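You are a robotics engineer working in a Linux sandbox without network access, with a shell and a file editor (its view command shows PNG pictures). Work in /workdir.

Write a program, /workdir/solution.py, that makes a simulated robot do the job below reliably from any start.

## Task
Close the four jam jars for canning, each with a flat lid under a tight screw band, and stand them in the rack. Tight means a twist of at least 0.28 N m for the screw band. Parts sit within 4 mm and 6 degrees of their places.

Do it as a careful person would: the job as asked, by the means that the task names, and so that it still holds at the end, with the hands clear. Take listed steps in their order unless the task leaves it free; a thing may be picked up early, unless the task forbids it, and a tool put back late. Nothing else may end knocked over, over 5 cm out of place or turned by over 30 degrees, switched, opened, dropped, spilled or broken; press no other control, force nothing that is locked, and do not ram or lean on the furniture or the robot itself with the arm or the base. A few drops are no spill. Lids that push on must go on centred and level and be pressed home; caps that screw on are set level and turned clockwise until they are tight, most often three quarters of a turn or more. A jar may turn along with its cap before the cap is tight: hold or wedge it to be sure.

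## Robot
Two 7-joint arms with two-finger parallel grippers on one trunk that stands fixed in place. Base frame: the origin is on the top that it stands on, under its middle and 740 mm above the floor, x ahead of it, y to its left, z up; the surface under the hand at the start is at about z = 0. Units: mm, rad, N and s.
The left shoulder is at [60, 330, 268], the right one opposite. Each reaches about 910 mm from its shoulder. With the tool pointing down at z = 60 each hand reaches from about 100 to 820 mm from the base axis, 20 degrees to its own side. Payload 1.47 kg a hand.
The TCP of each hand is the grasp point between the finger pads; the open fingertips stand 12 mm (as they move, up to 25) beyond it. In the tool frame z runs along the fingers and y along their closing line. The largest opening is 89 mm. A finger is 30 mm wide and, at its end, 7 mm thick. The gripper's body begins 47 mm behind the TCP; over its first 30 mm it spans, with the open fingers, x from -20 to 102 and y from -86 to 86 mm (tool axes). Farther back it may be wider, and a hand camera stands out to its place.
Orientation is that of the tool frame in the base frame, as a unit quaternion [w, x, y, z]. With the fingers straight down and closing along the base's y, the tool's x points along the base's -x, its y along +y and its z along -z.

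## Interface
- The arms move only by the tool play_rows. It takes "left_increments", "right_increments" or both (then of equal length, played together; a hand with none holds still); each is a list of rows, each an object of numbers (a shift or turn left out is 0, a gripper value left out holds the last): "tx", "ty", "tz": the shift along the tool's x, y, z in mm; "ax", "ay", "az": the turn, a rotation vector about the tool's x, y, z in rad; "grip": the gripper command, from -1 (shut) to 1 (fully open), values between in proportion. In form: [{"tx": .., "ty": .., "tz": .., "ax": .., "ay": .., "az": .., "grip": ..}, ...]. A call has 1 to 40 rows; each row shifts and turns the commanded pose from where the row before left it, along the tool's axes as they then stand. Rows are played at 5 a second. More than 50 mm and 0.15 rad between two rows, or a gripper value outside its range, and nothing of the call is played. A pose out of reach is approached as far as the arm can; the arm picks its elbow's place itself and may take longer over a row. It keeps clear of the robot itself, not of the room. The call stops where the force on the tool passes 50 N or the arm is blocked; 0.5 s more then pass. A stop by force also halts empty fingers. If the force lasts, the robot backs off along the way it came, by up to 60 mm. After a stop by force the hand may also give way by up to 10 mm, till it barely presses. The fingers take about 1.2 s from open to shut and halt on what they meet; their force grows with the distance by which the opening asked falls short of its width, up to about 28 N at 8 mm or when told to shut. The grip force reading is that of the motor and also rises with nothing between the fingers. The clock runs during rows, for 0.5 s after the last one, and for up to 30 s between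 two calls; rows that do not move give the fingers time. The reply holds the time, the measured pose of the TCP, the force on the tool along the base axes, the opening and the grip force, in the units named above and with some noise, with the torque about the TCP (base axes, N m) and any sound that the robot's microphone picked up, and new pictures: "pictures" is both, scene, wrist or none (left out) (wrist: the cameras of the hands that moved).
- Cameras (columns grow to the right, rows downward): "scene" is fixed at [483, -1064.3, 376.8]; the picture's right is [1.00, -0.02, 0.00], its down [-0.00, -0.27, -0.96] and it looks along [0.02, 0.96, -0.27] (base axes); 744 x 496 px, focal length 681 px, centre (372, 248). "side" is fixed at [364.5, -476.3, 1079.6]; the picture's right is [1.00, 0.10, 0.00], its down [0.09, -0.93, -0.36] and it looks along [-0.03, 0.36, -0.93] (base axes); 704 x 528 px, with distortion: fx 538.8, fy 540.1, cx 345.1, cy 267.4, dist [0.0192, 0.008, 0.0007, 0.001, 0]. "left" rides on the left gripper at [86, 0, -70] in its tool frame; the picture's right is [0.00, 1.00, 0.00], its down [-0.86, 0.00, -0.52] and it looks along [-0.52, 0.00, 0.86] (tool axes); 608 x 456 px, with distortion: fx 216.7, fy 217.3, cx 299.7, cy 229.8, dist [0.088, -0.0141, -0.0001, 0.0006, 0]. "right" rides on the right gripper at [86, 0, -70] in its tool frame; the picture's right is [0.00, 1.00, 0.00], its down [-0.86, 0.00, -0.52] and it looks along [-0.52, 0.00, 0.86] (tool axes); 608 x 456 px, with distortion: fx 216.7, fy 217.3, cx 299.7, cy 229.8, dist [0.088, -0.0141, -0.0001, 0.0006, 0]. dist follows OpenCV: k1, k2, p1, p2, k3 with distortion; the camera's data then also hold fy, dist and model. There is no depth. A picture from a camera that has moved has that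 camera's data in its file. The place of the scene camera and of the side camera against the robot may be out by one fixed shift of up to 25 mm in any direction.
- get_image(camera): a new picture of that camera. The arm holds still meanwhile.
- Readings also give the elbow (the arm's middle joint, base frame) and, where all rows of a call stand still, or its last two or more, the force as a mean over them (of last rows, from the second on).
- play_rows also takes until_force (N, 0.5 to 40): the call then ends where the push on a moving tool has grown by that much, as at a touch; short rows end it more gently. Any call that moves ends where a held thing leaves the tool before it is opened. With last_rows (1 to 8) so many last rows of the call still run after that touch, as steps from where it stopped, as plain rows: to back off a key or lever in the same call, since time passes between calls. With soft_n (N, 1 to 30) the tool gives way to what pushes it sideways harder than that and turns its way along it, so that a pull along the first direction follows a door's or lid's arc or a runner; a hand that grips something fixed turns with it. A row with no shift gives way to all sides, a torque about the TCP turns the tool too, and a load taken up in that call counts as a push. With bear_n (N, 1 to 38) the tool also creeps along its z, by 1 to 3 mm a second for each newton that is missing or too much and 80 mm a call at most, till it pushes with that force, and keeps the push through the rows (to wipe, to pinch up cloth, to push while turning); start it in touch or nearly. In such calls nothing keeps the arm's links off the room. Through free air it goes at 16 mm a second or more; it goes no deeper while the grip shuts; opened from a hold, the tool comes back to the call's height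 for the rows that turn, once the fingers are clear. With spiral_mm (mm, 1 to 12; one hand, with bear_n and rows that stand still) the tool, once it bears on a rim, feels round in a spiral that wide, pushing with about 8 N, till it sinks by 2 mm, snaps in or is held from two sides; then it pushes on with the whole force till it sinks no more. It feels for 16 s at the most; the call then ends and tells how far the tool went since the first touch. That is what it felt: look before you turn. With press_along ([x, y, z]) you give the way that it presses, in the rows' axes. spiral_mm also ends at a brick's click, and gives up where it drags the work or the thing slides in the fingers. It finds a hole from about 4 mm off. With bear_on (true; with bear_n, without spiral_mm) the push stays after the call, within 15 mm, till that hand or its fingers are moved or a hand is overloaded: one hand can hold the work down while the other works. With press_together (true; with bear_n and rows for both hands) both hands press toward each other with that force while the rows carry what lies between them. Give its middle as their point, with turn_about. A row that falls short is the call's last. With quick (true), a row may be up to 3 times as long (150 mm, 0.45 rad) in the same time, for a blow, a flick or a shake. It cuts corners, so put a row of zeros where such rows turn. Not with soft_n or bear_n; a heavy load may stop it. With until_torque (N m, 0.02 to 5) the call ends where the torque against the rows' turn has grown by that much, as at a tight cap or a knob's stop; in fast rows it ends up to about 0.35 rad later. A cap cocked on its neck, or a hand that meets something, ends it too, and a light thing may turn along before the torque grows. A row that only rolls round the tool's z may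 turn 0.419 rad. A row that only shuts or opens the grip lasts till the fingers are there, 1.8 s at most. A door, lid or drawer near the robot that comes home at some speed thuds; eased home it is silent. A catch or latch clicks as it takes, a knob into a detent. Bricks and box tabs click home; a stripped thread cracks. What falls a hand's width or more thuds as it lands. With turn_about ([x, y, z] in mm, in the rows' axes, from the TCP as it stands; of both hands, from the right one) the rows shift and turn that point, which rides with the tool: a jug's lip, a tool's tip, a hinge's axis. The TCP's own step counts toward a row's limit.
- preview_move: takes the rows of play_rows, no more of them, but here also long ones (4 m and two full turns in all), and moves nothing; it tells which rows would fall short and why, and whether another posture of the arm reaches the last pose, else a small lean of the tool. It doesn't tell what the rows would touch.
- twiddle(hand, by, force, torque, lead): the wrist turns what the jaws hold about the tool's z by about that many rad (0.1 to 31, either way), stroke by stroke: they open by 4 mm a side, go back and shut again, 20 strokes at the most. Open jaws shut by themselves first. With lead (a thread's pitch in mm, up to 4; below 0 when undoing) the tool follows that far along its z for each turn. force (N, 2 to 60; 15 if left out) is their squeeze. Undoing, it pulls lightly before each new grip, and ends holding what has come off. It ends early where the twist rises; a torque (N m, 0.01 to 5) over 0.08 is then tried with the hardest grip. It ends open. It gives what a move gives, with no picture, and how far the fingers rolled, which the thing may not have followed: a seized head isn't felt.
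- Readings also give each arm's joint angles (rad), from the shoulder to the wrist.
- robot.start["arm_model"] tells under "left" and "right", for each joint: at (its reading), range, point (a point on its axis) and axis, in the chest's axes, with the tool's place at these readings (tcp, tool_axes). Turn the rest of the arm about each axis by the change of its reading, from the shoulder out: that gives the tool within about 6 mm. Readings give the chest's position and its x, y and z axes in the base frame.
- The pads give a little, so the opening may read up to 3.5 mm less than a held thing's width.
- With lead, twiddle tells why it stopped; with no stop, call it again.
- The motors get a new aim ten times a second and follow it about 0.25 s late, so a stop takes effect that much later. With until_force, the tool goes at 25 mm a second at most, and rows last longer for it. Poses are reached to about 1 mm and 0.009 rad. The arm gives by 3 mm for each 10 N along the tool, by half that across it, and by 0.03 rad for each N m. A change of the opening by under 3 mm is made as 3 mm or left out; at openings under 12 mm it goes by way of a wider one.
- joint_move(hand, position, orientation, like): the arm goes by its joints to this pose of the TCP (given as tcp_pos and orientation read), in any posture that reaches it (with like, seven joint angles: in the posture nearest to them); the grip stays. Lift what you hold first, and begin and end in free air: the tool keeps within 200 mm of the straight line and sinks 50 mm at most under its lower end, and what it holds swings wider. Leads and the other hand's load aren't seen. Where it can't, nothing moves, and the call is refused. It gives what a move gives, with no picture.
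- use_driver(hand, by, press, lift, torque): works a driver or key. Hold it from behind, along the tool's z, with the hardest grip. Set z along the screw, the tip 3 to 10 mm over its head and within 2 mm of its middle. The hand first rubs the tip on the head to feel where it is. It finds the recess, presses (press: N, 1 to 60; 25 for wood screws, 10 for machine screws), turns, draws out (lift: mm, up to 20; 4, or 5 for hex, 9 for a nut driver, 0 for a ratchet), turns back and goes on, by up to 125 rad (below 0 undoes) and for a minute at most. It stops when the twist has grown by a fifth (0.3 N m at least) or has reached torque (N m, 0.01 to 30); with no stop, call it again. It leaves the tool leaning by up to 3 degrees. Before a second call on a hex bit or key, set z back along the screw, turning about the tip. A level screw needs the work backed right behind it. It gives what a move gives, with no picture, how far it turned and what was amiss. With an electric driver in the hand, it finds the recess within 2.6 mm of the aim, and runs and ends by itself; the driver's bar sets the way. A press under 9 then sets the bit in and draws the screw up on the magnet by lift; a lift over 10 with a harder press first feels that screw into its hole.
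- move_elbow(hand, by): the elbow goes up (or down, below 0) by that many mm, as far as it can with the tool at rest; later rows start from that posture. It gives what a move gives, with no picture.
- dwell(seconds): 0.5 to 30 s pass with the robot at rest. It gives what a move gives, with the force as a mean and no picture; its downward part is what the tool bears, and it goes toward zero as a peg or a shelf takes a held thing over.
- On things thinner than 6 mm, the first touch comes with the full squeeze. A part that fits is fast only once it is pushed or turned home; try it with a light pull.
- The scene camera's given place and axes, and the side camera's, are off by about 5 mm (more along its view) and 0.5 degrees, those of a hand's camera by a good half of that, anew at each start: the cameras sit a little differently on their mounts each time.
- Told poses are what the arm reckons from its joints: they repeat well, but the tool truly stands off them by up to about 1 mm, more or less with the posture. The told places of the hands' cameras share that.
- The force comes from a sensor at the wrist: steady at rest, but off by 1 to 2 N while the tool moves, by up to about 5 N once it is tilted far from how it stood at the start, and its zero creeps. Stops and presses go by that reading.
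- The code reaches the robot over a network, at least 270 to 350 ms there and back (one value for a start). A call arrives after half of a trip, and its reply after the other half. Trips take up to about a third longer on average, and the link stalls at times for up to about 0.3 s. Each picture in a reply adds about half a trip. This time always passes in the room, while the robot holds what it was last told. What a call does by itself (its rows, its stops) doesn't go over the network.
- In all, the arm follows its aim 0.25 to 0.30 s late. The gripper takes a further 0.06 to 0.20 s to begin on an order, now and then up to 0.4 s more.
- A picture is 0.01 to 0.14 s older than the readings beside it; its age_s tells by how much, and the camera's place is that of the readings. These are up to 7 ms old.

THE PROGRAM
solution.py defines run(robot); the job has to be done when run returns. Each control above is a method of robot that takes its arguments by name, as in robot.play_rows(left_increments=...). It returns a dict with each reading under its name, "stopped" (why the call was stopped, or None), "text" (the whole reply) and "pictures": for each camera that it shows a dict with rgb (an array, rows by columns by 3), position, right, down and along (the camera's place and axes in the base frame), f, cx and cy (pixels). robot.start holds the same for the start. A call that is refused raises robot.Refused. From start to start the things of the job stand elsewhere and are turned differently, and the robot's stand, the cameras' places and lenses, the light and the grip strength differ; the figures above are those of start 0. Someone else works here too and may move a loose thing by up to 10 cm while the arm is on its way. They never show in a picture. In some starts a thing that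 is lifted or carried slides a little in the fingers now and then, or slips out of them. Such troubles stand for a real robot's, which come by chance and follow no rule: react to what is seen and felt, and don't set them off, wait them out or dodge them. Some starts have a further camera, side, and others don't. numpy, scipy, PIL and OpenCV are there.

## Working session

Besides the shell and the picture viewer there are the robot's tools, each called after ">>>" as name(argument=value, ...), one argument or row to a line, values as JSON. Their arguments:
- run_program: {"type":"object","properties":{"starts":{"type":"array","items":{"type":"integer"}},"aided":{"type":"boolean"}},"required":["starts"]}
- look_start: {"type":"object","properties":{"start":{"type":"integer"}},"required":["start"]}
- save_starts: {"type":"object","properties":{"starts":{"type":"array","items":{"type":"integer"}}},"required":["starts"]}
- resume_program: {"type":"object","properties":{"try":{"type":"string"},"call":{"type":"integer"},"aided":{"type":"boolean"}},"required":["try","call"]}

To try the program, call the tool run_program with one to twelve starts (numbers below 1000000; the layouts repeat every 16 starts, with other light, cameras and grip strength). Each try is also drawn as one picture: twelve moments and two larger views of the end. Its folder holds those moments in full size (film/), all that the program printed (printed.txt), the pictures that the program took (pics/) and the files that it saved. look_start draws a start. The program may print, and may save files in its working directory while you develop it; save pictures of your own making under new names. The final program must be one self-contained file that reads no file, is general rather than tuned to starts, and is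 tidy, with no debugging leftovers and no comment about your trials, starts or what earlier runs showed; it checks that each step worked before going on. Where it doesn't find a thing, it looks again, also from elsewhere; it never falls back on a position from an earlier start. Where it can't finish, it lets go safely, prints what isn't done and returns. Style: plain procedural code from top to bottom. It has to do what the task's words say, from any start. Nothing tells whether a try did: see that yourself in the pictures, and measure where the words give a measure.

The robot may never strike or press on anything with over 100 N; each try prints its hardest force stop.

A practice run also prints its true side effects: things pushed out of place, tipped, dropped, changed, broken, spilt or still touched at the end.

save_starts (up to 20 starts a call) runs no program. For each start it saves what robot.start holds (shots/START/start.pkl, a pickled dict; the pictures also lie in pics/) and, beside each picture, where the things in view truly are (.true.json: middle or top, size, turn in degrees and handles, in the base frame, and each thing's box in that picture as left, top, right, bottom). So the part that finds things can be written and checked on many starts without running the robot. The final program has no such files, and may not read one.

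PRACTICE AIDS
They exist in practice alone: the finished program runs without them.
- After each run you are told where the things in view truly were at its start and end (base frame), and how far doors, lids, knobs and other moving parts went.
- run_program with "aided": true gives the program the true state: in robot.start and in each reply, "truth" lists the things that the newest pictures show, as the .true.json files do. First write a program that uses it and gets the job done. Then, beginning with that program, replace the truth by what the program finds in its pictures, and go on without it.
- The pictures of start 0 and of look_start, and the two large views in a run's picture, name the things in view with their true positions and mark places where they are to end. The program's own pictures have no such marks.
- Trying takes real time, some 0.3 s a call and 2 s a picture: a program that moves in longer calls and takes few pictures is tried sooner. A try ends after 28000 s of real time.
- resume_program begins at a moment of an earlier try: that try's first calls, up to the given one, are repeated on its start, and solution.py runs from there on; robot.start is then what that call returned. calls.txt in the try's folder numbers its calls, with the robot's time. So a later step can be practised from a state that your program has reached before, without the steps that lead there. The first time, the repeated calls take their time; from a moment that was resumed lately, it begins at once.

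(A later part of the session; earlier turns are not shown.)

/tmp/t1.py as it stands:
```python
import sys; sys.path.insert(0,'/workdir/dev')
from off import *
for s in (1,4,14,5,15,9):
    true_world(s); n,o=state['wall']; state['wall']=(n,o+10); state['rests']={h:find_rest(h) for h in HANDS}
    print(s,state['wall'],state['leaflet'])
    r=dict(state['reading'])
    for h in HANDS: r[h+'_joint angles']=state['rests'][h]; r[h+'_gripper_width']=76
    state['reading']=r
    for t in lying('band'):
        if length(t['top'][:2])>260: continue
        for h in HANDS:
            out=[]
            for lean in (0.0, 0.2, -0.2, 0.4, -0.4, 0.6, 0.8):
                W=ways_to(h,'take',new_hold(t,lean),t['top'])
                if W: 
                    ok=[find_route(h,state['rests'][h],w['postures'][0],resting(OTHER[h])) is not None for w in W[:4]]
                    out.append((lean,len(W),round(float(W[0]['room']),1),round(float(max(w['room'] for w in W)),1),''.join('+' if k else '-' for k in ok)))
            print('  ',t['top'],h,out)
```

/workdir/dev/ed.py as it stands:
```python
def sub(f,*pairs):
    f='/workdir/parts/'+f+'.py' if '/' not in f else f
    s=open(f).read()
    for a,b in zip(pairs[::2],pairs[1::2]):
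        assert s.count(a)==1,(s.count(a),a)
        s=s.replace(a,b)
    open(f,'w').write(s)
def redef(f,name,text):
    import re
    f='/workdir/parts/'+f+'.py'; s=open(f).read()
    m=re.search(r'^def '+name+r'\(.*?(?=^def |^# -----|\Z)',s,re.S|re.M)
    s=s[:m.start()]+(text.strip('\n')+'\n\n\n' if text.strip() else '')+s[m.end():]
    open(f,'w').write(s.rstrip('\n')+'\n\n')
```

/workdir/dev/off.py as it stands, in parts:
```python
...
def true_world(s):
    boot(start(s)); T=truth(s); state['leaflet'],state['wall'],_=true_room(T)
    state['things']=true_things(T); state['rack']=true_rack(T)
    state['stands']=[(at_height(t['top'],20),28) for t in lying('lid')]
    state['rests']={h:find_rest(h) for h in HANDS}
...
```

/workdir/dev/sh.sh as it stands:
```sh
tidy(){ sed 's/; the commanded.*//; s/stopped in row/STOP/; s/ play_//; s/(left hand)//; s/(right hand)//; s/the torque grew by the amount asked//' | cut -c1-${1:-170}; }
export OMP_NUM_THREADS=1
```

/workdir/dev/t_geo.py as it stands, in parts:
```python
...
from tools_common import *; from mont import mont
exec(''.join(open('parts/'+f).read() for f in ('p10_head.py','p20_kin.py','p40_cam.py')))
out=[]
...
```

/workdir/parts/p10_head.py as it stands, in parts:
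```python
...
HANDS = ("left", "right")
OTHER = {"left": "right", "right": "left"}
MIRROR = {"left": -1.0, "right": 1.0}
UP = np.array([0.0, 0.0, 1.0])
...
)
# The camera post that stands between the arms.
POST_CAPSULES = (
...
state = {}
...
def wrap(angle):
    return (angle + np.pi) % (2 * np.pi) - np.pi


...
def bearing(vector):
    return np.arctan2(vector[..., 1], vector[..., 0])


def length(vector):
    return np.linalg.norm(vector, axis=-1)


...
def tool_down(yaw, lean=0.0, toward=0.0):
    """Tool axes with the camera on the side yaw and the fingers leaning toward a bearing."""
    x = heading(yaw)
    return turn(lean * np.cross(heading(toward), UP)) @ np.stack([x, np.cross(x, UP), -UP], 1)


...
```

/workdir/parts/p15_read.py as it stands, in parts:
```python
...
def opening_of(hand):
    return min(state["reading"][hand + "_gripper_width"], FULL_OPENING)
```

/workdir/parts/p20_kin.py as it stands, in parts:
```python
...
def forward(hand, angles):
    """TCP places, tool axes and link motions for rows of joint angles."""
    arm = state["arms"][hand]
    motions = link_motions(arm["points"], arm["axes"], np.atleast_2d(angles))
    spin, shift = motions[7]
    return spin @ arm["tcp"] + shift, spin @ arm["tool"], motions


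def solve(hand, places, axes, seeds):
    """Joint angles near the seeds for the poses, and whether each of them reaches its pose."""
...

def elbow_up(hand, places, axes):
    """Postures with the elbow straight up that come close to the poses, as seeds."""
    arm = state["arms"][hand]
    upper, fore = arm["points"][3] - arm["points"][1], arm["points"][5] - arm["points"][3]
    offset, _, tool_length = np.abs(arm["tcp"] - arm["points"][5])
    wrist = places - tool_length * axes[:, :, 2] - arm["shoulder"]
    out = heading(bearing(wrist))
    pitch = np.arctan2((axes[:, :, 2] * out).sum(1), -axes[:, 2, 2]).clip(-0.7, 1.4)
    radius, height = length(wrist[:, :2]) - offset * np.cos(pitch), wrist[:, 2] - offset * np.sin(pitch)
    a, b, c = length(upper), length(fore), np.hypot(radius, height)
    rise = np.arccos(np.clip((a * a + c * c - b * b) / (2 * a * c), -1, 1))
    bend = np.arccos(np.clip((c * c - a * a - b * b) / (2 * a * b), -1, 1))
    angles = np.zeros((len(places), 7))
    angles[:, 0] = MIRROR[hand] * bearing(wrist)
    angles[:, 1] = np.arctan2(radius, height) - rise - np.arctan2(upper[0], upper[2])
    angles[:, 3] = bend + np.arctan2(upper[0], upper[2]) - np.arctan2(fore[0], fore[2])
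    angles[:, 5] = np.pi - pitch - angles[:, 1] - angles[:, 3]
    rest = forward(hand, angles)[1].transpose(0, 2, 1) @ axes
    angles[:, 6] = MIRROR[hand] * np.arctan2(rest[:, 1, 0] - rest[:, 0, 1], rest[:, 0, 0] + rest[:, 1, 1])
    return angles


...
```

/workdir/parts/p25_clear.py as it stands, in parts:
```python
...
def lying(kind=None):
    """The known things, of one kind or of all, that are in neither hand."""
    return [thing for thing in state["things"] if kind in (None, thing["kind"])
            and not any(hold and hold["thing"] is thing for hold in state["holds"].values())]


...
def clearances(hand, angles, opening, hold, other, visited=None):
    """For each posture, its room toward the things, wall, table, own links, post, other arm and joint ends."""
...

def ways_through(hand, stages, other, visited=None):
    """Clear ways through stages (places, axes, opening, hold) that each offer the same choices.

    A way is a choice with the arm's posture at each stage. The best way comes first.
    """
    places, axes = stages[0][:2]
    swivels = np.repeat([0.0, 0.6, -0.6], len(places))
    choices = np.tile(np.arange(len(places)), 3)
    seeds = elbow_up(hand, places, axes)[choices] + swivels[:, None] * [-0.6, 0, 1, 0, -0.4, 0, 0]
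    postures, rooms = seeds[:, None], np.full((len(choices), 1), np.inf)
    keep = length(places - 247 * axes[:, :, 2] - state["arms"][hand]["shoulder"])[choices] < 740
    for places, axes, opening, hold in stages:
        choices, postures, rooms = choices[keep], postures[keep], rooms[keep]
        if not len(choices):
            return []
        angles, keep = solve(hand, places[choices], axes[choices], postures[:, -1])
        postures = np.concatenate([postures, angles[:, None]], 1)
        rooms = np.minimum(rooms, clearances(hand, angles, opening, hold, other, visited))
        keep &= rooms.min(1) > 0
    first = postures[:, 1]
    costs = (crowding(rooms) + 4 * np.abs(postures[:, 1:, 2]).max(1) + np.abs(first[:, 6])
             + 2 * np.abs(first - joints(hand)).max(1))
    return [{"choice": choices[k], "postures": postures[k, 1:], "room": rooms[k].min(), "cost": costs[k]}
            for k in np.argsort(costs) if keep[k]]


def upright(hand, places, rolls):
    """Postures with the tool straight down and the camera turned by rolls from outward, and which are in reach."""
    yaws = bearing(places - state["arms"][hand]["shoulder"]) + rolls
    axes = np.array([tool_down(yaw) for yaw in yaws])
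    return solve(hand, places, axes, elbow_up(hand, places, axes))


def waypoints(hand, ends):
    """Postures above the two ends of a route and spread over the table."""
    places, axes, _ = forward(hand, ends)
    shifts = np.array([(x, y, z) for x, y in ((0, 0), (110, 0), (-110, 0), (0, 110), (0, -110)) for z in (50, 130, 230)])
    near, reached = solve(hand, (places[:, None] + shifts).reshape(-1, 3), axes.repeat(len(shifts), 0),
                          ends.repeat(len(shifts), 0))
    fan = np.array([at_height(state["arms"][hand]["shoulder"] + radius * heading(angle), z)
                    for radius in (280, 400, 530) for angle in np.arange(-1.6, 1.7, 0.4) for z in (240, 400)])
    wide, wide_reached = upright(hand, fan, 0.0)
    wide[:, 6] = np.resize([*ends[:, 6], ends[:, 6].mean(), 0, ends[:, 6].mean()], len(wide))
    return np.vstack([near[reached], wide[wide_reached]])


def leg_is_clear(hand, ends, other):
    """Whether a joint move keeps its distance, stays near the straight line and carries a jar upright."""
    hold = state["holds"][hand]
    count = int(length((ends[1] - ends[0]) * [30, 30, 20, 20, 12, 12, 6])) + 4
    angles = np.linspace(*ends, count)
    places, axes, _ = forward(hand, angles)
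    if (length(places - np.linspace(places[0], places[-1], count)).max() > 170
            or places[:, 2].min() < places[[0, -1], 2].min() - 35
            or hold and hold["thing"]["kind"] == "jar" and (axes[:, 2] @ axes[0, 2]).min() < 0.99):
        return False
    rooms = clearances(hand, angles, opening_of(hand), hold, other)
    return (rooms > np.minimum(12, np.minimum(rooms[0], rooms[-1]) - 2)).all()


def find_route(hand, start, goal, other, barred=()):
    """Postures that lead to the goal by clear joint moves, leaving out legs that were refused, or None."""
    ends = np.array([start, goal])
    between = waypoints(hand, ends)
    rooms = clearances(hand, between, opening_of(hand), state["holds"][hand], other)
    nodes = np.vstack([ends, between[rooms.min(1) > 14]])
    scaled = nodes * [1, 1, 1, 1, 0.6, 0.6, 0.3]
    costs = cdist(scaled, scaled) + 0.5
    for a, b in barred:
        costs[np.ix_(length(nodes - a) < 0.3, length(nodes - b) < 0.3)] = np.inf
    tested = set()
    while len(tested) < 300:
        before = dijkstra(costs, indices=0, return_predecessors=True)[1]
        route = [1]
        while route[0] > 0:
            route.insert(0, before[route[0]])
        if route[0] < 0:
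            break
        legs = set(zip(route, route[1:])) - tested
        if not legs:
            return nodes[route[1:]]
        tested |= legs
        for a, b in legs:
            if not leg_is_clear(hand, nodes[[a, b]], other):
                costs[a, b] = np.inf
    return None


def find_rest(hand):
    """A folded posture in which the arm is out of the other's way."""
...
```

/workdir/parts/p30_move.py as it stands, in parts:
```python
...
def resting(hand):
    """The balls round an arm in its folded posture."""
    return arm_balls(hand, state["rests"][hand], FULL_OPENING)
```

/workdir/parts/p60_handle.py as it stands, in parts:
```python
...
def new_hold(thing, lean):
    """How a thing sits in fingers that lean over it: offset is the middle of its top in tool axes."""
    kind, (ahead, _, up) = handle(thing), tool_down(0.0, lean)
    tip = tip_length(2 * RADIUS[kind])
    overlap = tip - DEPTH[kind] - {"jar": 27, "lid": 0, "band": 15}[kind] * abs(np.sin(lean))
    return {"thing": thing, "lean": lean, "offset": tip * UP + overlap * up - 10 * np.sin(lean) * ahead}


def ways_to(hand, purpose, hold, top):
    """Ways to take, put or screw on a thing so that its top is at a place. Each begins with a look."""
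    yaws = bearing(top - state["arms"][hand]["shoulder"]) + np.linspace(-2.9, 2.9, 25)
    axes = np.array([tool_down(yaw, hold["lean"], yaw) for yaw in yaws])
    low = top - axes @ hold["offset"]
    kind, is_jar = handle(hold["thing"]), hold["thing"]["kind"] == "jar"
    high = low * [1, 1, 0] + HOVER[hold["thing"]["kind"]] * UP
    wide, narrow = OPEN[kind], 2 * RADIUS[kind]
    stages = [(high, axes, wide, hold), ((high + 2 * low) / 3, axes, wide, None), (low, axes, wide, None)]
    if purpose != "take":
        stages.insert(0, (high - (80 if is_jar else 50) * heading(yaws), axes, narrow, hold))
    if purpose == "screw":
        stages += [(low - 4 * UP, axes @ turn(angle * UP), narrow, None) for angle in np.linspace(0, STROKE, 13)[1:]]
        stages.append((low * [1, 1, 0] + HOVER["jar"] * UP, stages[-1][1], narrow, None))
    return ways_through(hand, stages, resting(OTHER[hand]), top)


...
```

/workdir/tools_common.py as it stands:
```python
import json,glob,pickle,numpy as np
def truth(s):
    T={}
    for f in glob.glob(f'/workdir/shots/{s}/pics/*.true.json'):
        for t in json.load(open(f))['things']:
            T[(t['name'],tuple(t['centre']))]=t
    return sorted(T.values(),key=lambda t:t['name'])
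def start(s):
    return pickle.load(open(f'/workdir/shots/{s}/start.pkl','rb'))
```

```bash
cd /workdir && . dev/sh.sh && cat > /tmp/t2.py <<'E'
import sys; sys.path.insert(0,'/workdir/dev')
import off; from off import *
_c=off.clearances
off.clearances=lambda *a,**k:_c(*a,**k)+30
for s,xy in ((1,(-2,206)),(4,(17,-96)),(15,(-11,-119))):
    true_world(s); n,o=state['wall']; state['wall']=(n,o+10); off.clearances=_c; state['rests']={h:find_rest(h) for h in HANDS}; off.clearances=lambda *a,**k:_c(*a,**k)+30
    print(s,state['rests'])
    t=min(lying('band'),key=lambda t:length(t['top'][:2]-xy))
    for h in HANDS:
        for lean in (0.0, 0.2, -0.2, 0.4, -0.4, 0.6, 0.8):
            hold=new_hold(t,lean); W=ways_to(h,'take',hold,t['top'])
            if not W: continue
            w=max(W,key=lambda w:w['room'])
            R=_c(h,w['postures'],76,None,resting(OTHER[h]),t['top'])
            print('  ',h,lean,np.round(R.min(0)),R.argmin(0),w['postures'][-1])
E
python /tmp/t2.py
```

```text
1 {'left': array([-0.1 , -0.76, -0.  ,  2.11,  0.  ,  1.79, -0.  ]), 'right': array([-0.7 , -0.76, -0.  ,  2.11, -0.  ,  1.79,  0.  ])}
   left 0.4 [ 23. -14.  39.  11.  83. 301.  -6.] [0 0 2 1 2 0 2] [ 2.65 -0.52 -0.32  3.16 -0.61  0.86  2.79]
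   left -0.4 [ 23. -14.  39.  11.  83. 301.  -6.] [0 0 2 1 2 0 2] [ 2.65 -0.52 -0.32  3.16 -0.61  0.86 -0.36]
   left 0.6 [ 34.   5.  37.   1. 101. 318.   1.] [0 0 2 1 1 0 0] [ 2.98 -0.34 -0.37  3.08 -0.7   0.96  2.89]
   left 0.8 [ 49.  12.  33.   4.  27. 162.   3.] [2 0 2 0 2 0 1] [ 1.07  0.04  0.44  2.82  0.35  1.06 -2.98]
   right 0.2 [114. 160.  39. 261.  30. -22. 147.] [2 1 2 2 2 0 1] [ 1.36  0.48  0.32  2.14 -0.49  0.39  0.63]
   right -0.2 [103. 206.  39. 261.  30. -22.  48.] [2 1 2 2 2 0 0] [ 1.36  0.48  0.32  2.14 -0.5   0.39 -2.51]
   right 0.4 [ 90. 184.  39. 245.   9.  -7. 119.] [2 0 2 0 2 0 1] [ 1.29  0.46  0.33  2.31 -0.21  0.02 -0.15]
   right -0.4 [ 91. 214.  39. 259.   5.  -2. 142.] [2 0 2 2 0 0 1] [ 1.54  0.45  0.18  2.15 -0.99  0.41 -1.51]
   right 0.6 [ 70. 210.  37. 193.   4.  -9. 107.] [2 1 2 0 2 0 1] [ 0.83  0.62  0.8   2.39  0.2  -0.18 -0.95]
   right 0.8 [ 63. 197.  33. 265.  60. -10.  93.] [2 0 2 2 2 0 2] [ 1.51  0.51 -0.04  2.12  1.42  0.75 -2.4 ]
4 {'left': array([-0.1 , -0.76, -0.  ,  2.11, -0.  ,  1.79, -0.  ]), 'right': array([-0.7 , -0.76, -0.  ,  2.11, -0.  ,  1.79, -0.  ])}
   left 0.0 [ 16.  84.  37. 237.   3.  28. 108.] [2 0 2 1 2 0 2] [ 1.23  0.29  0.42  2.4  -0.25  0.49 -0.3 ]
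   left 0.2 [  8.  85.  39. 267.   4.   6.  37.] [2 0 2 1 2 0 2] [ 1.3   0.36  0.42  2.24 -0.4   0.77  2.77]
   left -0.2 [  8.  85.  39. 267.   4.   6. 133.] [2 0 2 1 2 0 2] [ 1.3   0.36  0.42  2.24 -0.4   0.77 -0.37]
   left 0.4 [ 25.  86.  39. 272.  -1.  -5.  45.] [2 0 2 2 2 0 2] [ 1.43  0.44  0.4   2.12 -0.56  0.98  2.71]
   left -0.4 [ 25.  86.  39. 272.  -1.  -5. 150.] [2 0 2 2 2 0 2] [ 1.43  0.44  0.4   2.12 -0.56  0.98 -0.43]
   left 0.6 [ 16.  85.  37. 271.  -3.  29.  83.] [2 0 2 2 1 0 2] [ 1.32  0.4   0.1   2.2   0.68  0.91 -2.46]
   left 0.8 [  5.  84.  33. 272.   2.  42.  67.] [2 0 2 2 1 0 2] [ 1.22  0.51  0.12  2.1   0.74  1.09 -2.57]
   right 0.0 [  3. 493.  37.  72.   3. 230.   9.] [2 2 2 2 2 0 2] [ 1.97 -0.28 -0.3   3.06 -0.24  0.36  2.81]
   right 0.2 [  8. 482.  39.  60.   5. 217.  -0.] [2 2 2 2 2 0 1] [ 1.78 -0.33 -0.03  3.12 -0.64  0.29  1.57]
   right -0.2 [  8. 498.  39.  60.   7. 246.  -0.] [2 1 2 2 2 0 1] [ 1.78 -0.33 -0.03  3.12 -0.64  0.29 -1.57]
   right 0.4 [ 23. 492.  39.  30.   1. 241.   2.] [2 0 2 2 2 0 1] [ 1.35 -0.39  0.76  3.1  -0.43  0.34  1.93]
   right -0.4 [ 23. 492.  39.  30.   1. 251.   2.] [2 0 2 2 2 0 1] [ 1.35 -0.38  0.76  3.1  -0.43  0.34 -1.21]
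   right 0.6 [ 31. 498.  37.  32.   4. 252.   8.] [2 0 2 2 2 0 1] [ 1.32 -0.32  0.92  3.03 -0.78  0.5   2.39]
   right 0.8 [ 37. 503.  33.  56.   5. 265.  21.] [2 0 2 1 2 0 1] [ 1.53 -0.05  0.84  2.92 -1.08  0.86  2.8 ]
15 {'left': array([-0.7 , -0.76,  0.  ,  2.11,  0.  ,  1.79,  0.  ]), 'right': array([-0.1 , -0.76,  0.  ,  2.11,  0.  ,  1.79, -0.  ])}
   left 0.0 [ 60. 255.  37. 256.  -5.  22. 123.] [2 0 2 1 2 0 2] [ 1.29  0.35  0.42  2.3  -0.28  0.54  2.14]
   left 0.2 [ 66. 252.  39. 267.   4.  12. 129.] [2 2 2 2 2 1 2] [ 1.61  0.34  0.06  2.26  0.32  0.6  -2.03]
   left -0.2 [ 39. 252.  39. 267.   4.  12. 129.] [2 2 2 2 2 1 2] [1.61 0.34 0.06 2.26 0.32 0.6  1.12]
   left 0.4 [ 58. 249.  39. 267.  10.   4. 137.] [2 1 2 1 2 2 2] [ 1.04  0.44  0.55  2.21  0.25  0.68 -2.07]
   left -0.4 [ 29. 249.  39. 267.  10.   4. 137.] [2 1 2 1 2 2 2] [1.04 0.44 0.55 2.21 0.25 0.68 1.07]
   left 0.6 [ 43. 245.  37. 272.  15.   5.  70.] [2 0 2 2 2 0 2] [ 1.8   0.49 -0.34  2.08  0.85  1.05 -2.55]
   left 0.8 [ 31. 243.  33. 273.  17.   6.  55.] [2 0 2 2 1 0 2] [ 1.69  0.59 -0.32  1.98  0.93  1.26 -2.65]
   right 0.2 [ 53. -16.  39.  63.   5. 199. -15.] [2 0 2 1 2 0 0] [ 2.25 -0.22 -0.37  2.94 -0.22  0.62  3.09]
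   right -0.2 [ 54. -17.  39. 107. -11. 207.  26.] [0 0 2 1 2 0 2] [ 2.25 -0.23 -0.35  2.95 -0.29  0.61 -0.2 ]
   right 0.4 [ 56.  -4.  39.  88.  -0. 226.  33.] [2 0 2 1 2 2 2] [ 2.43 -0.17 -0.31  2.9  -0.59  0.73  2.68]
   right -0.4 [ 56.  -4.  39.  88.  -0. 226.  33.] [2 0 2 1 2 2 2] [ 2.43 -0.17 -0.31  2.9  -0.59  0.73 -0.46]
   right 0.6 [ 58.   0.  37.  78.   8. 239.  39.] [2 0 2 1 1 0 1] [ 2.65 -0.08 -0.33  2.86 -0.74  0.85  2.75]
   right 0.8 [ 52.   9.  33.  83.   8. 250.  17.] [2 0 2 2 1 2 2] [ 1.92  0.11  0.52  2.74 -0.77  1.05  2.9 ]
```

```bash
cd /workdir && . dev/sh.sh && cat > /tmp/t3.py <<'E'
import sys; sys.path.insert(0,'/workdir/dev')
import off; from off import *
rng=np.random.default_rng(0)
for s,xy in ((1,(-2,206)),(4,(17,-96)),(15,(-11,-119)),(14,(-4,-199))):
    true_world(s); n,o=state['wall']; state['wall']=(n,o+10); state['rests']={h:find_rest(h) for h in HANDS}
    t=min(lying('band'),key=lambda t:length(t['top'][:2]-xy)); print(s)
    for h in HANDS:
        for lean in (0.0, 0.3,-0.3,0.6):
            hold=new_hold(t,lean); N=1500
            yaws=rng.uniform(-np.pi,np.pi,N); axes=np.array([tool_down(y,lean,y) for y in yaws]); low=t['top']-axes@hold['offset']; high=low*[1,1,0]+135*UP
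            q=elbow_up(h,low,axes); a=rng.uniform(-1.2,1.2,N); b=rng.uniform(-3,3,N)
            q+=a[:,None]*[-0.6,0,1,0,-0.4,0,0]+b[:,None]*[0,0,0,0,1,0,-1]; q[:,6]=wrap(q[:,6])
            q,ok=solve(h,low,axes,q); q2,ok2=solve(h,high,axes,q)
            R=np.minimum(clearances(h,q,76,None,resting(OTHER[h]),t['top']),clearances(h,q2,76,hold,resting(OTHER[h]),t['top']))
            m=np.where(ok&ok2,R.min(1),-99); k=m.argmax()
            print('  ',h,lean,np.round(R[k]),q[k],(m>4).sum())
E
python /tmp/t3.py
```

```text
1
   left 0.0 [ 61.  -0.  37.  11.  73. 274.   9.] [ 2.95 -0.15 -0.77  2.9   2.84 -0.37  2.7 ] 0
   left 0.3 [ 81.  15.  40.  17.  67. 249.  12.] [ 2.59  0.17 -0.2   2.7   2.94 -0.56 -0.3 ] 5
   left -0.3 [ 80.  16.  40.  17.  77. 261.  15.] [ 2.54  0.14 -0.04  2.74  2.83 -0.54  2.84] 10
   left 0.6 [ 78.  32.  37.  21.  73. 255.  29.] [ 2.46  0.43  0.26  2.57  2.65 -0.79  0.04] 16
   right 0.0 [ 87. 188.  37. 270.  73. -65.  -6.] [ 0.81  0.88  1.01  1.89 -0.93  0.94 -2.95] 0
   right 0.3 [101. 172.  40. 257.   1.  -9. 131.] [ 1.64  0.43  0.05  2.25  0.16  0.17 -0.31] 0
   right -0.3 [ 94. 210.  40. 171.  23. -10.  80.] [ 1.46  0.89  0.62  1.54  2.16 -0.89  1.6 ] 0
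   right 0.6 [ 70. 211.  37. 229.  24.  -6. 124.] [ 0.88  0.59  0.81  2.27  0.9   0.03 -1.74] 0
4
   left 0.0 [ 12.  80.  37. 213.   4.  28. 110.] [ 0.89  0.36  0.74  2.38 -0.48  0.54 -0.23] 1
   left 0.3 [ 17.  79.  40. 231.  -0.  -1. 125.] [ 0.71  0.47  0.83  2.29 -0.12  0.67 -1.94] 0
   left -0.3 [  7.  34.  40. 270.  -1.  -0.  91.] [ 2.26  0.42 -0.71  2.24  0.75  0.86  0.57] 0
   left 0.6 [  7.  78.  37. 272.   6.  15.  62.] [ 1.67  0.45 -0.26  2.13  0.75  1.05 -2.6 ] 24
   right 0.0 [ 13. 493.  37.  81.   5. 228.   8.] [ 1.62 -0.28  0.19  3.06  0.15  0.36 -2.39] 3
   right 0.3 [ 11. 473.  40.  23.  12. 208.  46.] [ 0.39  0.07  0.79  2.81 -2.28 -0.32  0.95] 48
   right -0.3 [ 24. 519.  40.  28.  31. 247.  26.] [ 1.36 -0.13  0.92  2.94  2.17 -0.15  1.83] 66
   right 0.6 [ 10. 514.  37.  69.  10. 246.  30.] [ 2.18  0.32  0.52  2.92  1.73 -0.74  0.15] 51
15
   left 0.0 [ 86. 247.  37. 222.  23.  22. 131.] [ 0.7   0.62  1.02  2.25 -0.83  0.73  0.07] 61
   left 0.3 [ 94. 252.  40. 271.  11.  11.  47.] [ 1.36  0.48  0.49  2.08 -0.56  0.93  2.7 ] 40
   left -0.3 [101. 252.  40. 271.  12.  11. 157.] [ 1.37  0.48  0.47  2.07 -0.55  0.93 -0.44] 34
   left 0.6 [ 42. 247.  37. 270.  12.  11.  97.] [ 1.27  0.45  0.23  2.14  0.64  0.87 -2.37] 32
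   right 0.0 [ 56.  38.  37.  28.  -6. 148.  55.] [ 0.01 -0.66  1.59  2.75 -2.01 -0.75  1.21] 0
   right 0.3 [ 54.  32.  40.  66.  29. 237.  36.] [ 2.26  0.12  0.23  2.75  2.34 -0.46 -0.64] 68
   right -0.3 [ 53.  34.  40.  68.  36. 248.  29.] [ 2.11  0.09  0.4   2.8   2.26 -0.44  2.51] 49
   right 0.6 [ 52.  47.  37.  58.  39. 242.  40.] [ 2.12  0.4   0.71  2.85  1.86 -0.84  0.16] 42
14
   left 0.0 [111. 362.  37. 165.  91. -65.  20.] [ 1.21  1.28  1.14  1.21  2.01 -1.29 -1.91] 0
   left 0.3 [107. 389.  40. 170.   8.   3.  79.] [ 1.65  0.87  0.35  1.44  2.41 -0.88 -1.47] 0
   left -0.3 [116. 434.  40. 169.   3.   1.  64.] [ 1.72  0.95  0.27  1.29  2.51 -0.99  1.83] 0
   left 0.6 [ 80. 399.  37. 182.  34.  32. 109.] [ 1.17  0.53  0.29  2.36 -0.81 -0.31  0.16] 85
   right 0.0 [112. 181.  37.  16.  60. 264.  16.] [ 2.9  -0.12 -0.77  2.87  2.91 -0.36 -0.49] 15
   right 0.3 [130. 246.  40.  27.  69. 255.  16.] [ 2.71  0.17 -0.29  2.7   2.91 -0.54 -0.38] 15
   right -0.3 [131. 244.  40.  25.  69. 258.  18.] [ 2.73  0.16 -0.29  2.71  2.89 -0.54  2.75] 88
   right 0.6 [122. 187.  37.  34.  60. 280.  32.] [ 1.2  -0.36  1.28  2.91  0.17  0.93  2.62] 215
```

```bash
cd /workdir && . dev/sh.sh && python - <<'E'
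import sys; sys.path.insert(0,'dev')
from ed import *
sub('p10_head','''# The camera post''','''# Postures that are tried, as a swing of the elbow and a roll of the forearm.
USUAL = ((0.0, 0.0), (0.6, 0.0), (-0.6, 0.0))
UNUSUAL = ((1.0, 0.0), (-1.0, 0.0), (0.0, 2.5), (0.0, -2.5), (0.6, 2.3), (-0.6, -2.3), (0.6, -2.0), (-0.6, 2.0))
# The camera post''')
sub('p25_clear','def ways_through(hand, stages, other, visited=None):','def ways_through(hand, stages, other, visited=None, variants=USUAL):',
'''    swivels = np.repeat([0.0, 0.6, -0.6], len(places))
    choices = np.tile(np.arange(len(places)), 3)
    seeds = elbow_up(hand, places, axes)[choices] + swivels[:, None] * [-0.6, 0, 1, 0, -0.4, 0, 0]
''','''    choices = np.tile(np.arange(len(places)), len(variants))
    changes = np.repeat(variants, len(places), 0) @ [[-0.6, 0, 1, 0, -0.4, 0, 0], [0, 0, 0, 0, 1, 0, -1]]
    seeds = elbow_up(hand, places, axes)[choices] + changes
    seeds[:, 6] = wrap(seeds[:, 6])
''',
'''4 * np.abs(postures[:, 1:, 2]).max(1) + np.abs(first[:, 6])''','''4 * np.abs(postures[:, 1:, [2, 4]]).max((1, 2)) + np.abs(first[:, 6])''',
'''    return np.vstack([near[reached], wide[wide_reached]])''','''    swung = (near[[1, len(shifts) + 1], None] + np.outer([-2, -1.2, -0.5, 0.5, 1.2, 2], np.eye(7)[0])).reshape(-1, 7)
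    return np.vstack([near[reached], wide[wide_reached], swung])''',
'Postures above the two ends of a route and spread over the table.','Postures above and beside the two ends of a route and spread over the table.',
'between[rooms.min(1) > 14]','between[rooms.min(1) > 12]')
sub('p60_handle','''    return ways_through(hand, stages, resting(OTHER[hand]), top)
''','''    ways = ways_through(hand, stages, resting(OTHER[hand]), top)
    if (not ways or ways[0]["room"] < 12) and top[0] < 200:
        ways += ways_through(hand, stages, resting(OTHER[hand]), top, UNUSUAL)
    return sorted(ways, key=lambda way: way["cost"])
''')
E
python /tmp/t1.py | grep -v "\[221\|\[223"
```

```text
1 (array([0., 1., 0.]), np.float64(470.0)) [418.   339.     0.03]
   [ -2.  206.   14.5] left [(0.6, 2, 1.2, 1.2, '--'), (0.8, 7, 2.9, 3.5, '--+-')]
   [ -2.  206.   14.5] right []
4 (array([0., 1., 0.]), np.float64(470.0)) [441.   308.    -0.23]
   [ 17.  -96.   14.5] left [(0.0, 20, 2.9, 2.9, '++++'), (0.2, 4, 5.1, 5.1, '----'), (-0.2, 10, 2.3, 5.0, '----'), (0.8, 7, 2.3, 2.3, '++++')]
   [ 17.  -96.   14.5] right [(0.0, 27, 2.3, 3.1, '++++'), (0.2, 4, 3.2, 5.0, '-+++'), (-0.2, 6, 5.6, 6.7, '-+-+'), (0.4, 14, 3.8, 10.2, '---+'), (-0.4, 12, 3.8, 3.9, '-+-+'), (0.6, 12, 3.6, 8.6, '-+++'), (0.8, 11, 4.7, 10.0, '++++')]
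14 (array([ 0.71, -0.71,  0.  ]), np.float64(620.2601910021414)) [646.    18.    -2.27]
   [  -4.  -199.    14.5] left [(0.4, 8, 8.5, 8.5, '-+--'), (-0.4, 8, 8.5, 8.5, '--++'), (0.6, 6, 18.0, 18.0, '++-+'), (0.8, 9, 24.3, 24.3, '-++-')]
   [  -4.  -199.    14.5] right [(0.4, 51, 11.7, 13.6, '++++'), (-0.4, 27, 15.7, 16.1, '++++'), (0.6, 21, 24.4, 24.4, '++++'), (0.8, 15, 14.0, 14.0, '++++')]
5 (array([0.71, 0.71, 0.  ]), np.float64(619.9066376115481)) [553.   131.    -0.91]
15 (array([-0., -1.,  0.]), np.float64(469.99999999999994)) [ 396.   -326.      3.12]
   [ -11.  -119.    14.5] left [(0.0, 27, 5.1, 5.2, '--++'), (0.2, 22, 2.6, 8.5, '++++'), (-0.2, 22, 6.4, 6.4, '++++'), (0.4, 7, 4.3, 4.3, '++++'), (-0.4, 8, 4.2, 4.2, '++++'), (0.6, 14, 4.9, 4.9, '++++'), (0.8, 15, 6.4, 6.4, '++++')]
   [ -11.  -119.    14.5] right [(0.2, 5, 14.0, 14.0, '----'), (-0.2, 4, 14.1, 14.1, '----'), (0.4, 2, 10.1, 12.2, '--'), (-0.4, 2, 10.2, 12.3, '--'), (0.6, 5, 14.8, 14.8, '----'), (0.8, 9, 11.1, 11.1, '----')]
   [ 59.  148.   14.5] left [(0.2, 62, 11.0, 14.0, '++++'), (-0.2, 61, 26.4, 26.4, '-+-+'), (0.4, 28, 25.6, 25.6, '++++'), (-0.4, 25, 21.0, 21.0, '++++'), (0.6, 26, 26.3, 26.3, '++++'), (0.8, 26, 20.2, 20.2, '++++')]
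   [ 59.  148.   14.5] right [(0.2, 49, 11.4, 11.5, '----'), (-0.2, 41, 11.5, 11.5, '++++'), (0.4, 24, 27.7, 27.7, '+--+'), (-0.4, 21, 23.1, 27.0, '++++'), (0.6, 18, 26.6, 26.6, '++++'), (0.8, 18, 19.3, 23.6, '++++')]
9 (array([ 0.71, -0.71,  0.  ]), np.float64(619.9066376115481)) [646.   -42.    -2.22]
   [  82.  -120.    14.5] left [(0.2, 33, 24.4, 24.6, '++++'), (-0.2, 24, 24.6, 24.7, '++++'), (0.4, 32, 26.0, 26.0, '++++'), (-0.4, 26, 22.4, 22.4, '++++'), (0.6, 20, 37.2, 37.2, '++++'), (0.8, 20, 33.2, 33.2, '++++')]
   [  82.  -120.    14.5] right [(0.0, 45, 26.8, 26.8, '----'), (0.2, 34, 21.1, 21.1, '++++'), (-0.2, 27, 21.6, 21.6, '++++'), (0.4, 31, 18.4, 20.0, '++++'), (-0.4, 33, 18.4, 18.4, '++++'), (0.6, 25, 32.5, 34.4, '++++'), (0.8, 21, 24.1, 24.4, '++++')]
```

```bash
cd /workdir && . dev/sh.sh && python - <<'E'
import sys; sys.path.insert(0,'dev')
from ed import *
sub('p10_head','''(0.0, 2.5), (0.0, -2.5), (0.6, 2.3), (-0.6, -2.3), (0.6, -2.0), (-0.6, 2.0))''','''(0.0, 2.7), (0.0, -2.7), (0.6, 2.4), (-0.6, -2.4), (0.4, -2.6), (-0.4, 2.6))''')
sub('p20_kin','''def elbow_up(hand, places, axes):
    """Postures with the elbow straight up that come close to the poses, as seeds."""''','''def elbow_up(hand, places, axes, swings=0.0, rolls=0.0):
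    """Postures that come close to the poses, as seeds: the elbow swung from straight up, the forearm rolled."""''',
'''    wrist = places - tool_length''','''    side = np.sign(np.cos(rolls))
    offset = side * offset
    wrist = places - tool_length''',
'''    angles[:, 0] = MIRROR[hand] * bearing(wrist)
''','''    angles[:, 0] = MIRROR[hand] * bearing(wrist) - 0.7 * swings
    angles[:, 2], angles[:, 4] = swings, rolls - 0.4 * swings
''',
'''    angles[:, 5] = np.pi - pitch - angles[:, 1] - angles[:, 3]''','''    angles[:, 5] = side * (np.pi - pitch - angles[:, 1] - angles[:, 3])''')
sub('p25_clear','''    changes = np.repeat(variants, len(places), 0) @ [[-0.6, 0, 1, 0, -0.4, 0, 0], [0, 0, 0, 0, 1, 0, -1]]
    seeds = elbow_up(hand, places, axes)[choices] + changes
    seeds[:, 6] = wrap(seeds[:, 6])
''','''    seeds = elbow_up(hand, places[choices], axes[choices], *np.repeat(variants, len(places), 0).T)
''')
E
python /tmp/t1.py | grep -v "\[221\|\[223"
cat > /tmp/t4.py <<'E'
import sys; sys.path.insert(0,'/workdir/dev')
from off import *
for s,xy,h,lean in ((9,(82,-120),'right',0),(1,(-2,206),'left',0.4)):
    true_world(s); n,o=state['wall']; state['wall']=(n,o+10); state['rests']={h:find_rest(h) for h in HANDS}
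    t=min(lying('band'),key=lambda t:length(t['top'][:2]-xy))
    w=ways_to(h,'take',new_hold(t,lean),t['top'])[0]
    print(w['postures'])
    Q=np.linspace(state['rests'][h],w['postures'][0],9)
    print(np.hstack([forward(h,Q)[0],clearances(h,Q,76,None,resting(OTHER[h]))]).round())
E
python /tmp/t4.py
```

```text
1 (array([0., 1., 0.]), np.float64(470.0)) [418.   339.     0.03]
   [ -2.  206.   14.5] left [(0.2, 9, 7.6, 7.6, '----'), (-0.2, 14, 7.6, 7.6, '----'), (0.4, 10, 15.8, 15.8, '----'), (-0.4, 7, 11.8, 11.8, '----'), (0.6, 17, 24.8, 24.8, '----'), (0.8, 18, 21.1, 25.2, '----')]
   [ -2.  206.   14.5] right []
4 (array([0., 1., 0.]), np.float64(470.0)) [441.   308.    -0.23]
   [ 17.  -96.   14.5] left [(0.0, 10, 2.9, 2.9, '++-+'), (0.2, 2, 5.1, 5.1, '--'), (-0.2, 5, 2.3, 5.0, '----'), (0.8, 5, 2.3, 2.3, '++++')]
   [ 17.  -96.   14.5] right [(0.0, 17, 2.3, 3.1, '++++'), (0.2, 4, 3.2, 3.2, '---+'), (-0.2, 9, 13.2, 13.2, '----'), (0.4, 32, 10.2, 10.2, '----'), (-0.4, 17, 7.4, 7.4, '----'), (0.6, 17, 8.6, 8.6, '----'), (0.8, 15, 10.0, 10.0, '----')]
14 (array([ 0.71, -0.71,  0.  ]), np.float64(620.2601910021414)) [646.    18.    -2.27]
   [  -4.  -199.    14.5] left [(0.4, 5, 1.7, 7.7, '+---'), (-0.4, 5, 7.7, 7.7, '-+--'), (0.6, 8, 18.0, 18.0, '++-+'), (0.8, 9, 24.3, 24.3, '-++-')]
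   [  -4.  -199.    14.5] right [(0.2, 21, 13.0, 13.0, '----'), (-0.2, 25, 13.0, 13.0, '----'), (0.4, 40, 16.7, 17.0, '----'), (-0.4, 27, 15.7, 16.2, '++++'), (0.6, 19, 24.3, 24.3, '++++'), (0.8, 13, 14.0, 14.0, '++++')]
5 (array([0.71, 0.71, 0.  ]), np.float64(619.9066376115481)) [553.   131.    -0.91]
15 (array([-0., -1.,  0.]), np.float64(469.99999999999994)) [ 396.   -326.      3.12]
   [ -11.  -119.    14.5] left [(0.0, 15, 7.0, 7.1, '--++'), (0.2, 15, 3.0, 8.1, '++++'), (-0.2, 14, 8.0, 8.0, '++++'), (0.4, 8, 15.2, 15.2, '-++-'), (-0.4, 9, 15.3, 15.3, '-++-'), (0.6, 10, 4.9, 4.9, '++++'), (0.8, 13, 6.4, 6.4, '++++')]
   [ -11.  -119.    14.5] right [(0.2, 31, 16.7, 16.7, '----'), (-0.2, 30, 22.9, 22.9, '----'), (0.4, 24, 30.2, 30.2, '----'), (-0.4, 23, 23.8, 23.8, '----'), (0.6, 24, 34.6, 34.6, '----'), (0.8, 23, 33.2, 33.2, '----')]
   [ 59.  148.   14.5] left [(0.2, 80, 35.1, 35.1, '----'), (-0.2, 65, 35.1, 35.1, '----'), (0.4, 28, 25.6, 25.6, '++++'), (-0.4, 25, 21.2, 21.2, '++++'), (0.6, 26, 26.3, 26.3, '++++'), (0.8, 25, 20.0, 20.2, '++++')]
   [ 59.  148.   14.5] right [(0.2, 23, 11.4, 11.5, '----'), (-0.2, 23, 11.5, 11.5, '++++'), (0.4, 23, 27.7, 27.7, '+--+'), (-0.4, 19, 23.1, 27.0, '++++'), (0.6, 18, 26.6, 26.6, '++++'), (0.8, 17, 19.3, 23.6, '++++')]
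9 (array([ 0.71, -0.71,  0.  ]), np.float64(619.9066376115481)) [646.   -42.    -2.22]
   [  82.  -120.    14.5] left [(0.2, 33, 24.4, 24.6, '++++'), (-0.2, 23, 24.6, 24.7, '++++'), (0.4, 32, 26.0, 26.0, '++++'), (-0.4, 25, 22.4, 22.4, '++++'), (0.6, 21, 37.2, 37.2, '++++'), (0.8, 19, 33.2, 33.2, '++++')]
   [  82.  -120.    14.5] right [(0.2, 34, 21.1, 21.1, '++++'), (-0.2, 27, 21.6, 21.6, '++++'), (0.4, 31, 18.4, 20.0, '++++'), (-0.4, 33, 18.4, 18.4, '++++'), (0.6, 24, 32.5, 34.4, '++++'), (0.8, 21, 24.1, 24.4, '++++')]Traceback (most recent call last):
  File "/tmp/t4.py", line 6, in <module>
    w=ways_to(h,'take',new_hold(t,lean),t['top'])[0]
      ~~~~~~~~~~~~~~~~~~~~~~~~~~~~~~~~~~~~~~~~~~~^^^
IndexError: list index out of range
```

```bash
cd /workdir && . dev/sh.sh && sed -i "s/(9,(82,-120),'right',0)/(15,(-11,-119),'right',0.4)/" /tmp/t4.py && python /tmp/t4.py
```

```text
[[ 2.01 -0.18  0.43  2.62  2.69 -0.81 -1.06]
 [ 2.01  0.06  0.55  2.72  2.4  -0.63 -0.6 ]
 [ 2.08  0.21  0.54  2.77  2.15 -0.58 -0.26]]
[[ 289. -353.  420.   60.   19.  216.  189.  177.  362.  151.]
 [ 346. -185.  415.   57.   -2.  216.  244.  192.  373.  142.]
 [ 330.  -27.  428.   55.  -20.  216.  273.  194.  272.  132.]
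 [ 275.   87.  435.   53.  -21.  216.  268.  200.  172.  122.]
 [ 208.  153.  414.   52.   -5.  216.  253.  196.   88.  113.]
 [ 136.  169.  353.   51.    6.  216.  224.   98.   -3.  103.]
 [  64.  128.  264.   51.   17.  216.  183.   23.   12.   94.]
 [   6.   25.  180.   52.   33.  144.  137.  -15.  131.   84.]
 [ -14. -122.  135.   53.   41.  115.   63.   48.  244.   48.]]
[[ 2.47 -0.12  0.01  2.63  2.91 -1.   -0.36]
 [ 2.48  0.11  0.03  2.66  2.86 -0.74 -0.25]
 [ 2.5   0.24  0.03  2.66  2.82 -0.62 -0.18]]
[[ 289.  353.  420.   83.   19.  216.  189.  177.  362.  151.]
 [ 350.  179.  421.   79.  -12.  216.  250.  194.  374.  142.]
 [ 335.   20.  443.   77.  -35.  216.  272.  196.  280.  132.]
 [ 287.  -91.  451.   75.  -33.  216.  266.  206.  200.  122.]
 [ 226. -153.  414.   74.  -10.  216.  250.  199.  114.  112.]
 [ 151. -160.  329.   74.    9.  216.  215.   92.   25.  103.]
 [  69.  -96.  224.   75.   28.  180.  169.   17.   46.   93.]
 [   8.   39.  147.   77.   32.  114.  134.    2.  173.   70.]
 [  -6.  205.  135.   80.   24.  115.   25.   88.  285.   16.]]
```

```bash
cd /workdir && . dev/sh.sh && python - <<'E'
import sys; sys.path.insert(0,'dev')
from ed import *
sub('p25_clear','''    swung = (near[[1, len(shifts) + 1], None] + np.outer([-2, -1.2, -0.5, 0.5, 1.2, 2], np.eye(7)[0])).reshape(-1, 7)
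    return np.vstack([near[reached], wide[wide_reached], swung])''','''    return np.vstack([near[reached], wide[wide_reached]])''',
'Postures above and beside the two ends of a route and spread over the table.','Postures above the two ends of a route and spread over the table.',
'''def find_route(''','''def feelers(hand, ends, other):
    """Postures reached by short clear moves out from the two ends of a route, till the two sets meet."""
    chance, trees = np.random.default_rng(0), [[ends[0]], [ends[1]]]
    for _ in range(250):
        aim = chance.uniform(ends.min(0) - 0.6, ends.max(0) + 0.6)
        for tree in trees:
            near = min(tree, key=lambda posture: length((posture - aim) * JOINT_WEIGHTS))
            for posture in np.linspace(near, aim, int(length((aim - near) * JOINT_WEIGHTS) / 0.35) + 2)[1:]:
                if not leg_is_clear(hand, np.array([near, posture]), other, ends):
                    break
                near = posture
                tree.append(near)
            met, aim = length(near - aim) < 1e-6, near
        if met:
            return np.vstack(trees)
        trees.reverse()
    return ends[:0]


def find_route(''',
'''def leg_is_clear(hand, ends, other):
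    """Whether a joint move keeps its distance, stays near the straight line and carries a jar upright."""''','''def leg_is_clear(hand, ends, other, route_ends=None):
    """Whether a joint move keeps its distance, stays near the straight line and carries a jar upright."""''',
'''    rooms = clearances(hand, angles, opening_of(hand), hold, other)
    return (rooms > np.minimum(12, np.minimum(rooms[0], rooms[-1]) - 2)).all()''','''    rooms = clearances(hand, np.vstack([ends if route_ends is None else route_ends, angles]), opening_of(hand), hold, other)
    return (rooms > np.minimum(12, rooms[:2].min(0) - 2)).all()''')
redef('p25_clear','find_route','''
def find_route(hand, start, goal, other, barred=()):
    """Postures that lead to the goal by clear joint moves, leaving out legs that were refused, or None."""
    ends = np.array([start, goal])
    for cramped in (False, True):
        between = feelers(hand, ends, other) if cramped else waypoints(hand, ends, other)
        nodes = np.vstack([ends, between])
        costs = cdist(nodes * JOINT_WEIGHTS, nodes * JOINT_WEIGHTS) ** (1 + cramped) + 0.5
        for a, b in barred:
            costs[np.ix_(length(nodes - a) < 0.3, length(nodes - b) < 0.3)] = np.inf
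        tested = set()
        while len(tested) < 300:
            before = dijkstra(costs, indices=0, return_predecessors=True)[1]
            route = [1]
            while route[0] > 0:
                route.insert(0, before[route[0]])
            if route[0] < 0:
                break
            legs = set(zip(route, route[1:])) - tested
            if not legs:
                return nodes[route[1:]]
            tested |= legs
            for a, b in legs:
                if not leg_is_clear(hand, nodes[[a, b]], other, ends):
                    costs[a, b] = np.inf
    return None
''')
sub('p25_clear','def waypoints(hand, ends):\n    """Postures above','def waypoints(hand, ends, other):\n    """Clear postures above',
'''    return np.vstack([near[reached], wide[wide_reached]])''','''    postures = np.vstack([near[reached], wide[wide_reached]])
    return postures[clearances(hand, postures, opening_of(hand), state["holds"][hand], other).min(1) > 14]''')
sub('p10_head','''# The camera post''','''JOINT_WEIGHTS = np.array([1, 1, 1, 1, 0.6, 0.6, 0.3])
# The camera post''')
E
time python /tmp/t1.py | grep -v "\[221\|\[223"
cat >> /tmp/t4.py <<'E'
    r=dict(state['reading']); r[h+'_gripper_width']=76; state['reading']=r
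    t0=time.time(); Q=find_route(h,state['rests'][h],w['postures'][0],resting(OTHER[h])); print(time.time()-t0); print(np.hstack([Q,forward(h,Q)[0].round()]))
E
python /tmp/t4.py | grep -v "^ *\[\[\? *-\?[0-9]*\. "
```

```text
1 (array([0., 1., 0.]), np.float64(470.0)) [418.   339.     0.03]
   [ -2.  206.   14.5] left [(0.2, 9, 7.6, 7.6, '++++'), (-0.2, 14, 7.6, 7.6, '++++'), (0.4, 10, 15.8, 15.8, '-+++'), (-0.4, 7, 11.8, 11.8, '--++'), (0.6, 17, 24.8, 24.8, '-+--'), (0.8, 18, 21.1, 25.2, '+---')]
   [ -2.  206.   14.5] right []
4 (array([0., 1., 0.]), np.float64(470.0)) [441.   308.    -0.23]
   [ 17.  -96.   14.5] left [(0.0, 10, 2.9, 2.9, '++++'), (0.2, 2, 5.1, 5.1, '++'), (-0.2, 5, 2.3, 5.0, '++++'), (0.8, 5, 2.3, 2.3, '++++')]
   [ 17.  -96.   14.5] right [(0.0, 17, 2.3, 3.1, '++++'), (0.2, 4, 3.2, 3.2, '++++'), (-0.2, 9, 13.2, 13.2, '++++'), (0.4, 32, 10.2, 10.2, '++++'), (-0.4, 17, 7.4, 7.4, '++++'), (0.6, 17, 8.6, 8.6, '++++'), (0.8, 15, 10.0, 10.0, '+++-')]
14 (array([ 0.71, -0.71,  0.  ]), np.float64(620.2601910021414)) [646.    18.    -2.27]
   [  -4.  -199.    14.5] left [(0.4, 5, 1.7, 7.7, '+--+'), (-0.4, 5, 7.7, 7.7, '-+-+'), (0.6, 8, 18.0, 18.0, '++++'), (0.8, 9, 24.3, 24.3, '++++')]
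   [  -4.  -199.    14.5] right [(0.2, 21, 13.0, 13.0, '++++'), (-0.2, 25, 13.0, 13.0, '++++'), (0.4, 40, 16.7, 17.0, '++++'), (-0.4, 27, 15.7, 16.2, '++++'), (0.6, 19, 24.3, 24.3, '++++'), (0.8, 13, 14.0, 14.0, '++++')]
5 (array([0.71, 0.71, 0.  ]), np.float64(619.9066376115481)) [553.   131.    -0.91]
15 (array([-0., -1.,  0.]), np.float64(469.99999999999994)) [ 396.   -326.      3.12]
   [ -11.  -119.    14.5] left [(0.0, 15, 7.0, 7.1, '++++'), (0.2, 15, 3.0, 8.1, '++++'), (-0.2, 14, 8.0, 8.0, '++++'), (0.4, 8, 15.2, 15.2, '-++-'), (-0.4, 9, 15.3, 15.3, '-++-'), (0.6, 10, 4.9, 4.9, '++++'), (0.8, 13, 6.4, 6.4, '++++')]
   [ -11.  -119.    14.5] right [(0.2, 31, 16.7, 16.7, '-+++'), (-0.2, 30, 22.9, 22.9, '+++-'), (0.4, 24, 30.2, 30.2, '+++-'), (-0.4, 23, 23.8, 23.8, '++++'), (0.6, 24, 34.6, 34.6, '---+'), (0.8, 23, 33.2, 33.2, '-+--')]
   [ 59.  148.   14.5] left [(0.2, 80, 35.1, 35.1, '++++'), (-0.2, 65, 35.1, 35.1, '++++'), (0.4, 28, 25.6, 25.6, '++++'), (-0.4, 25, 21.2, 21.2, '++++'), (0.6, 26, 26.3, 26.3, '++++'), (0.8, 25, 20.0, 20.2, '++++')]
   [ 59.  148.   14.5] right [(0.2, 23, 11.4, 11.5, '++++'), (-0.2, 23, 11.5, 11.5, '++++'), (0.4, 23, 27.7, 27.7, '++++'), (-0.4, 19, 23.1, 27.0, '++++'), (0.6, 18, 26.6, 26.6, '++++'), (0.8, 17, 19.3, 23.6, '++++')]
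9 (array([ 0.71, -0.71,  0.  ]), np.float64(619.9066376115481)) [646.   -42.    -2.22]
   [  82.  -120.    14.5] left [(0.2, 33, 24.4, 24.6, '++++'), (-0.2, 23, 24.6, 24.7, '++++'), (0.4, 32, 26.0, 26.0, '++++'), (-0.4, 25, 22.4, 22.4, '++++'), (0.6, 21, 37.2, 37.2, '++++'), (0.8, 19, 33.2, 33.2, '++++')]
   [  82.  -120.    14.5] right [(0.2, 34, 21.1, 21.1, '++++'), (-0.2, 27, 21.6, 21.6, '++++'), (0.4, 31, 18.4, 20.0, '++++'), (-0.4, 33, 18.4, 18.4, '++++'), (0.6, 24, 32.5, 34.4, '++++'), (0.8, 21, 24.1, 24.4, '++++')]
[[ 2.01 -0.18  0.43  2.62  2.69 -0.81 -1.06]
 [ 2.01  0.06  0.55  2.72  2.4  -0.63 -0.6 ]
 [ 2.08  0.21  0.54  2.77  2.15 -0.58 -0.26]]
0.6899738311767578
[[   0.07   -0.51    0.21    1.96    0.8     0.79   -0.36  488.    -93.    595.  ]
 [   0.12   -0.37    0.45    1.88    1.45    0.13   -0.5   517.    -30.    663.  ]
 [   0.9    -0.33    0.43    2.61    2.38   -0.77   -1.03  285.   -127.    210.  ]
 [   1.39   -0.32    0.35    2.76    2.42   -0.71   -1.07  187.   -109.    153.  ]
 [   2.01   -0.18    0.43    2.62    2.69   -0.81   -1.06  -14.   -122.    135.  ]]
[[ 2.47 -0.12  0.01  2.63  2.91 -1.   -0.36]
 [ 2.48  0.11  0.03  2.66  2.86 -0.74 -0.25]
 [ 2.5   0.24  0.03  2.66  2.82 -0.62 -0.18]]
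3.5598294734954834
real	3m13.977s
user	3m11.358s
sys	0m0.437s
Traceback (most recent call last):
  File "/tmp/t4.py", line 11, in <module>
    t0=time.time(); Q=find_route(h,state['rests'][h],w['postures'][0],resting(OTHER[h])); print(time.time()-t0); print(np.hstack([Q,forward(h,Q)[0].round()]))
                                                                                                                                    ~~~~~~~^^^^^
  File "/workdir/parts/p20_kin.py", line 50, in forward
    motions = link_motions(arm["points"], arm["axes"], np.atleast_2d(angles))
  File "/workdir/parts/p20_kin.py", line 10, in link_motions
    step = turn(angle[:, None] * axis)
                ~~~~~~~~~~~~~~~^~~~~~
TypeError: unsupported operand type(s) for *: 'NoneType' and 'float'
```

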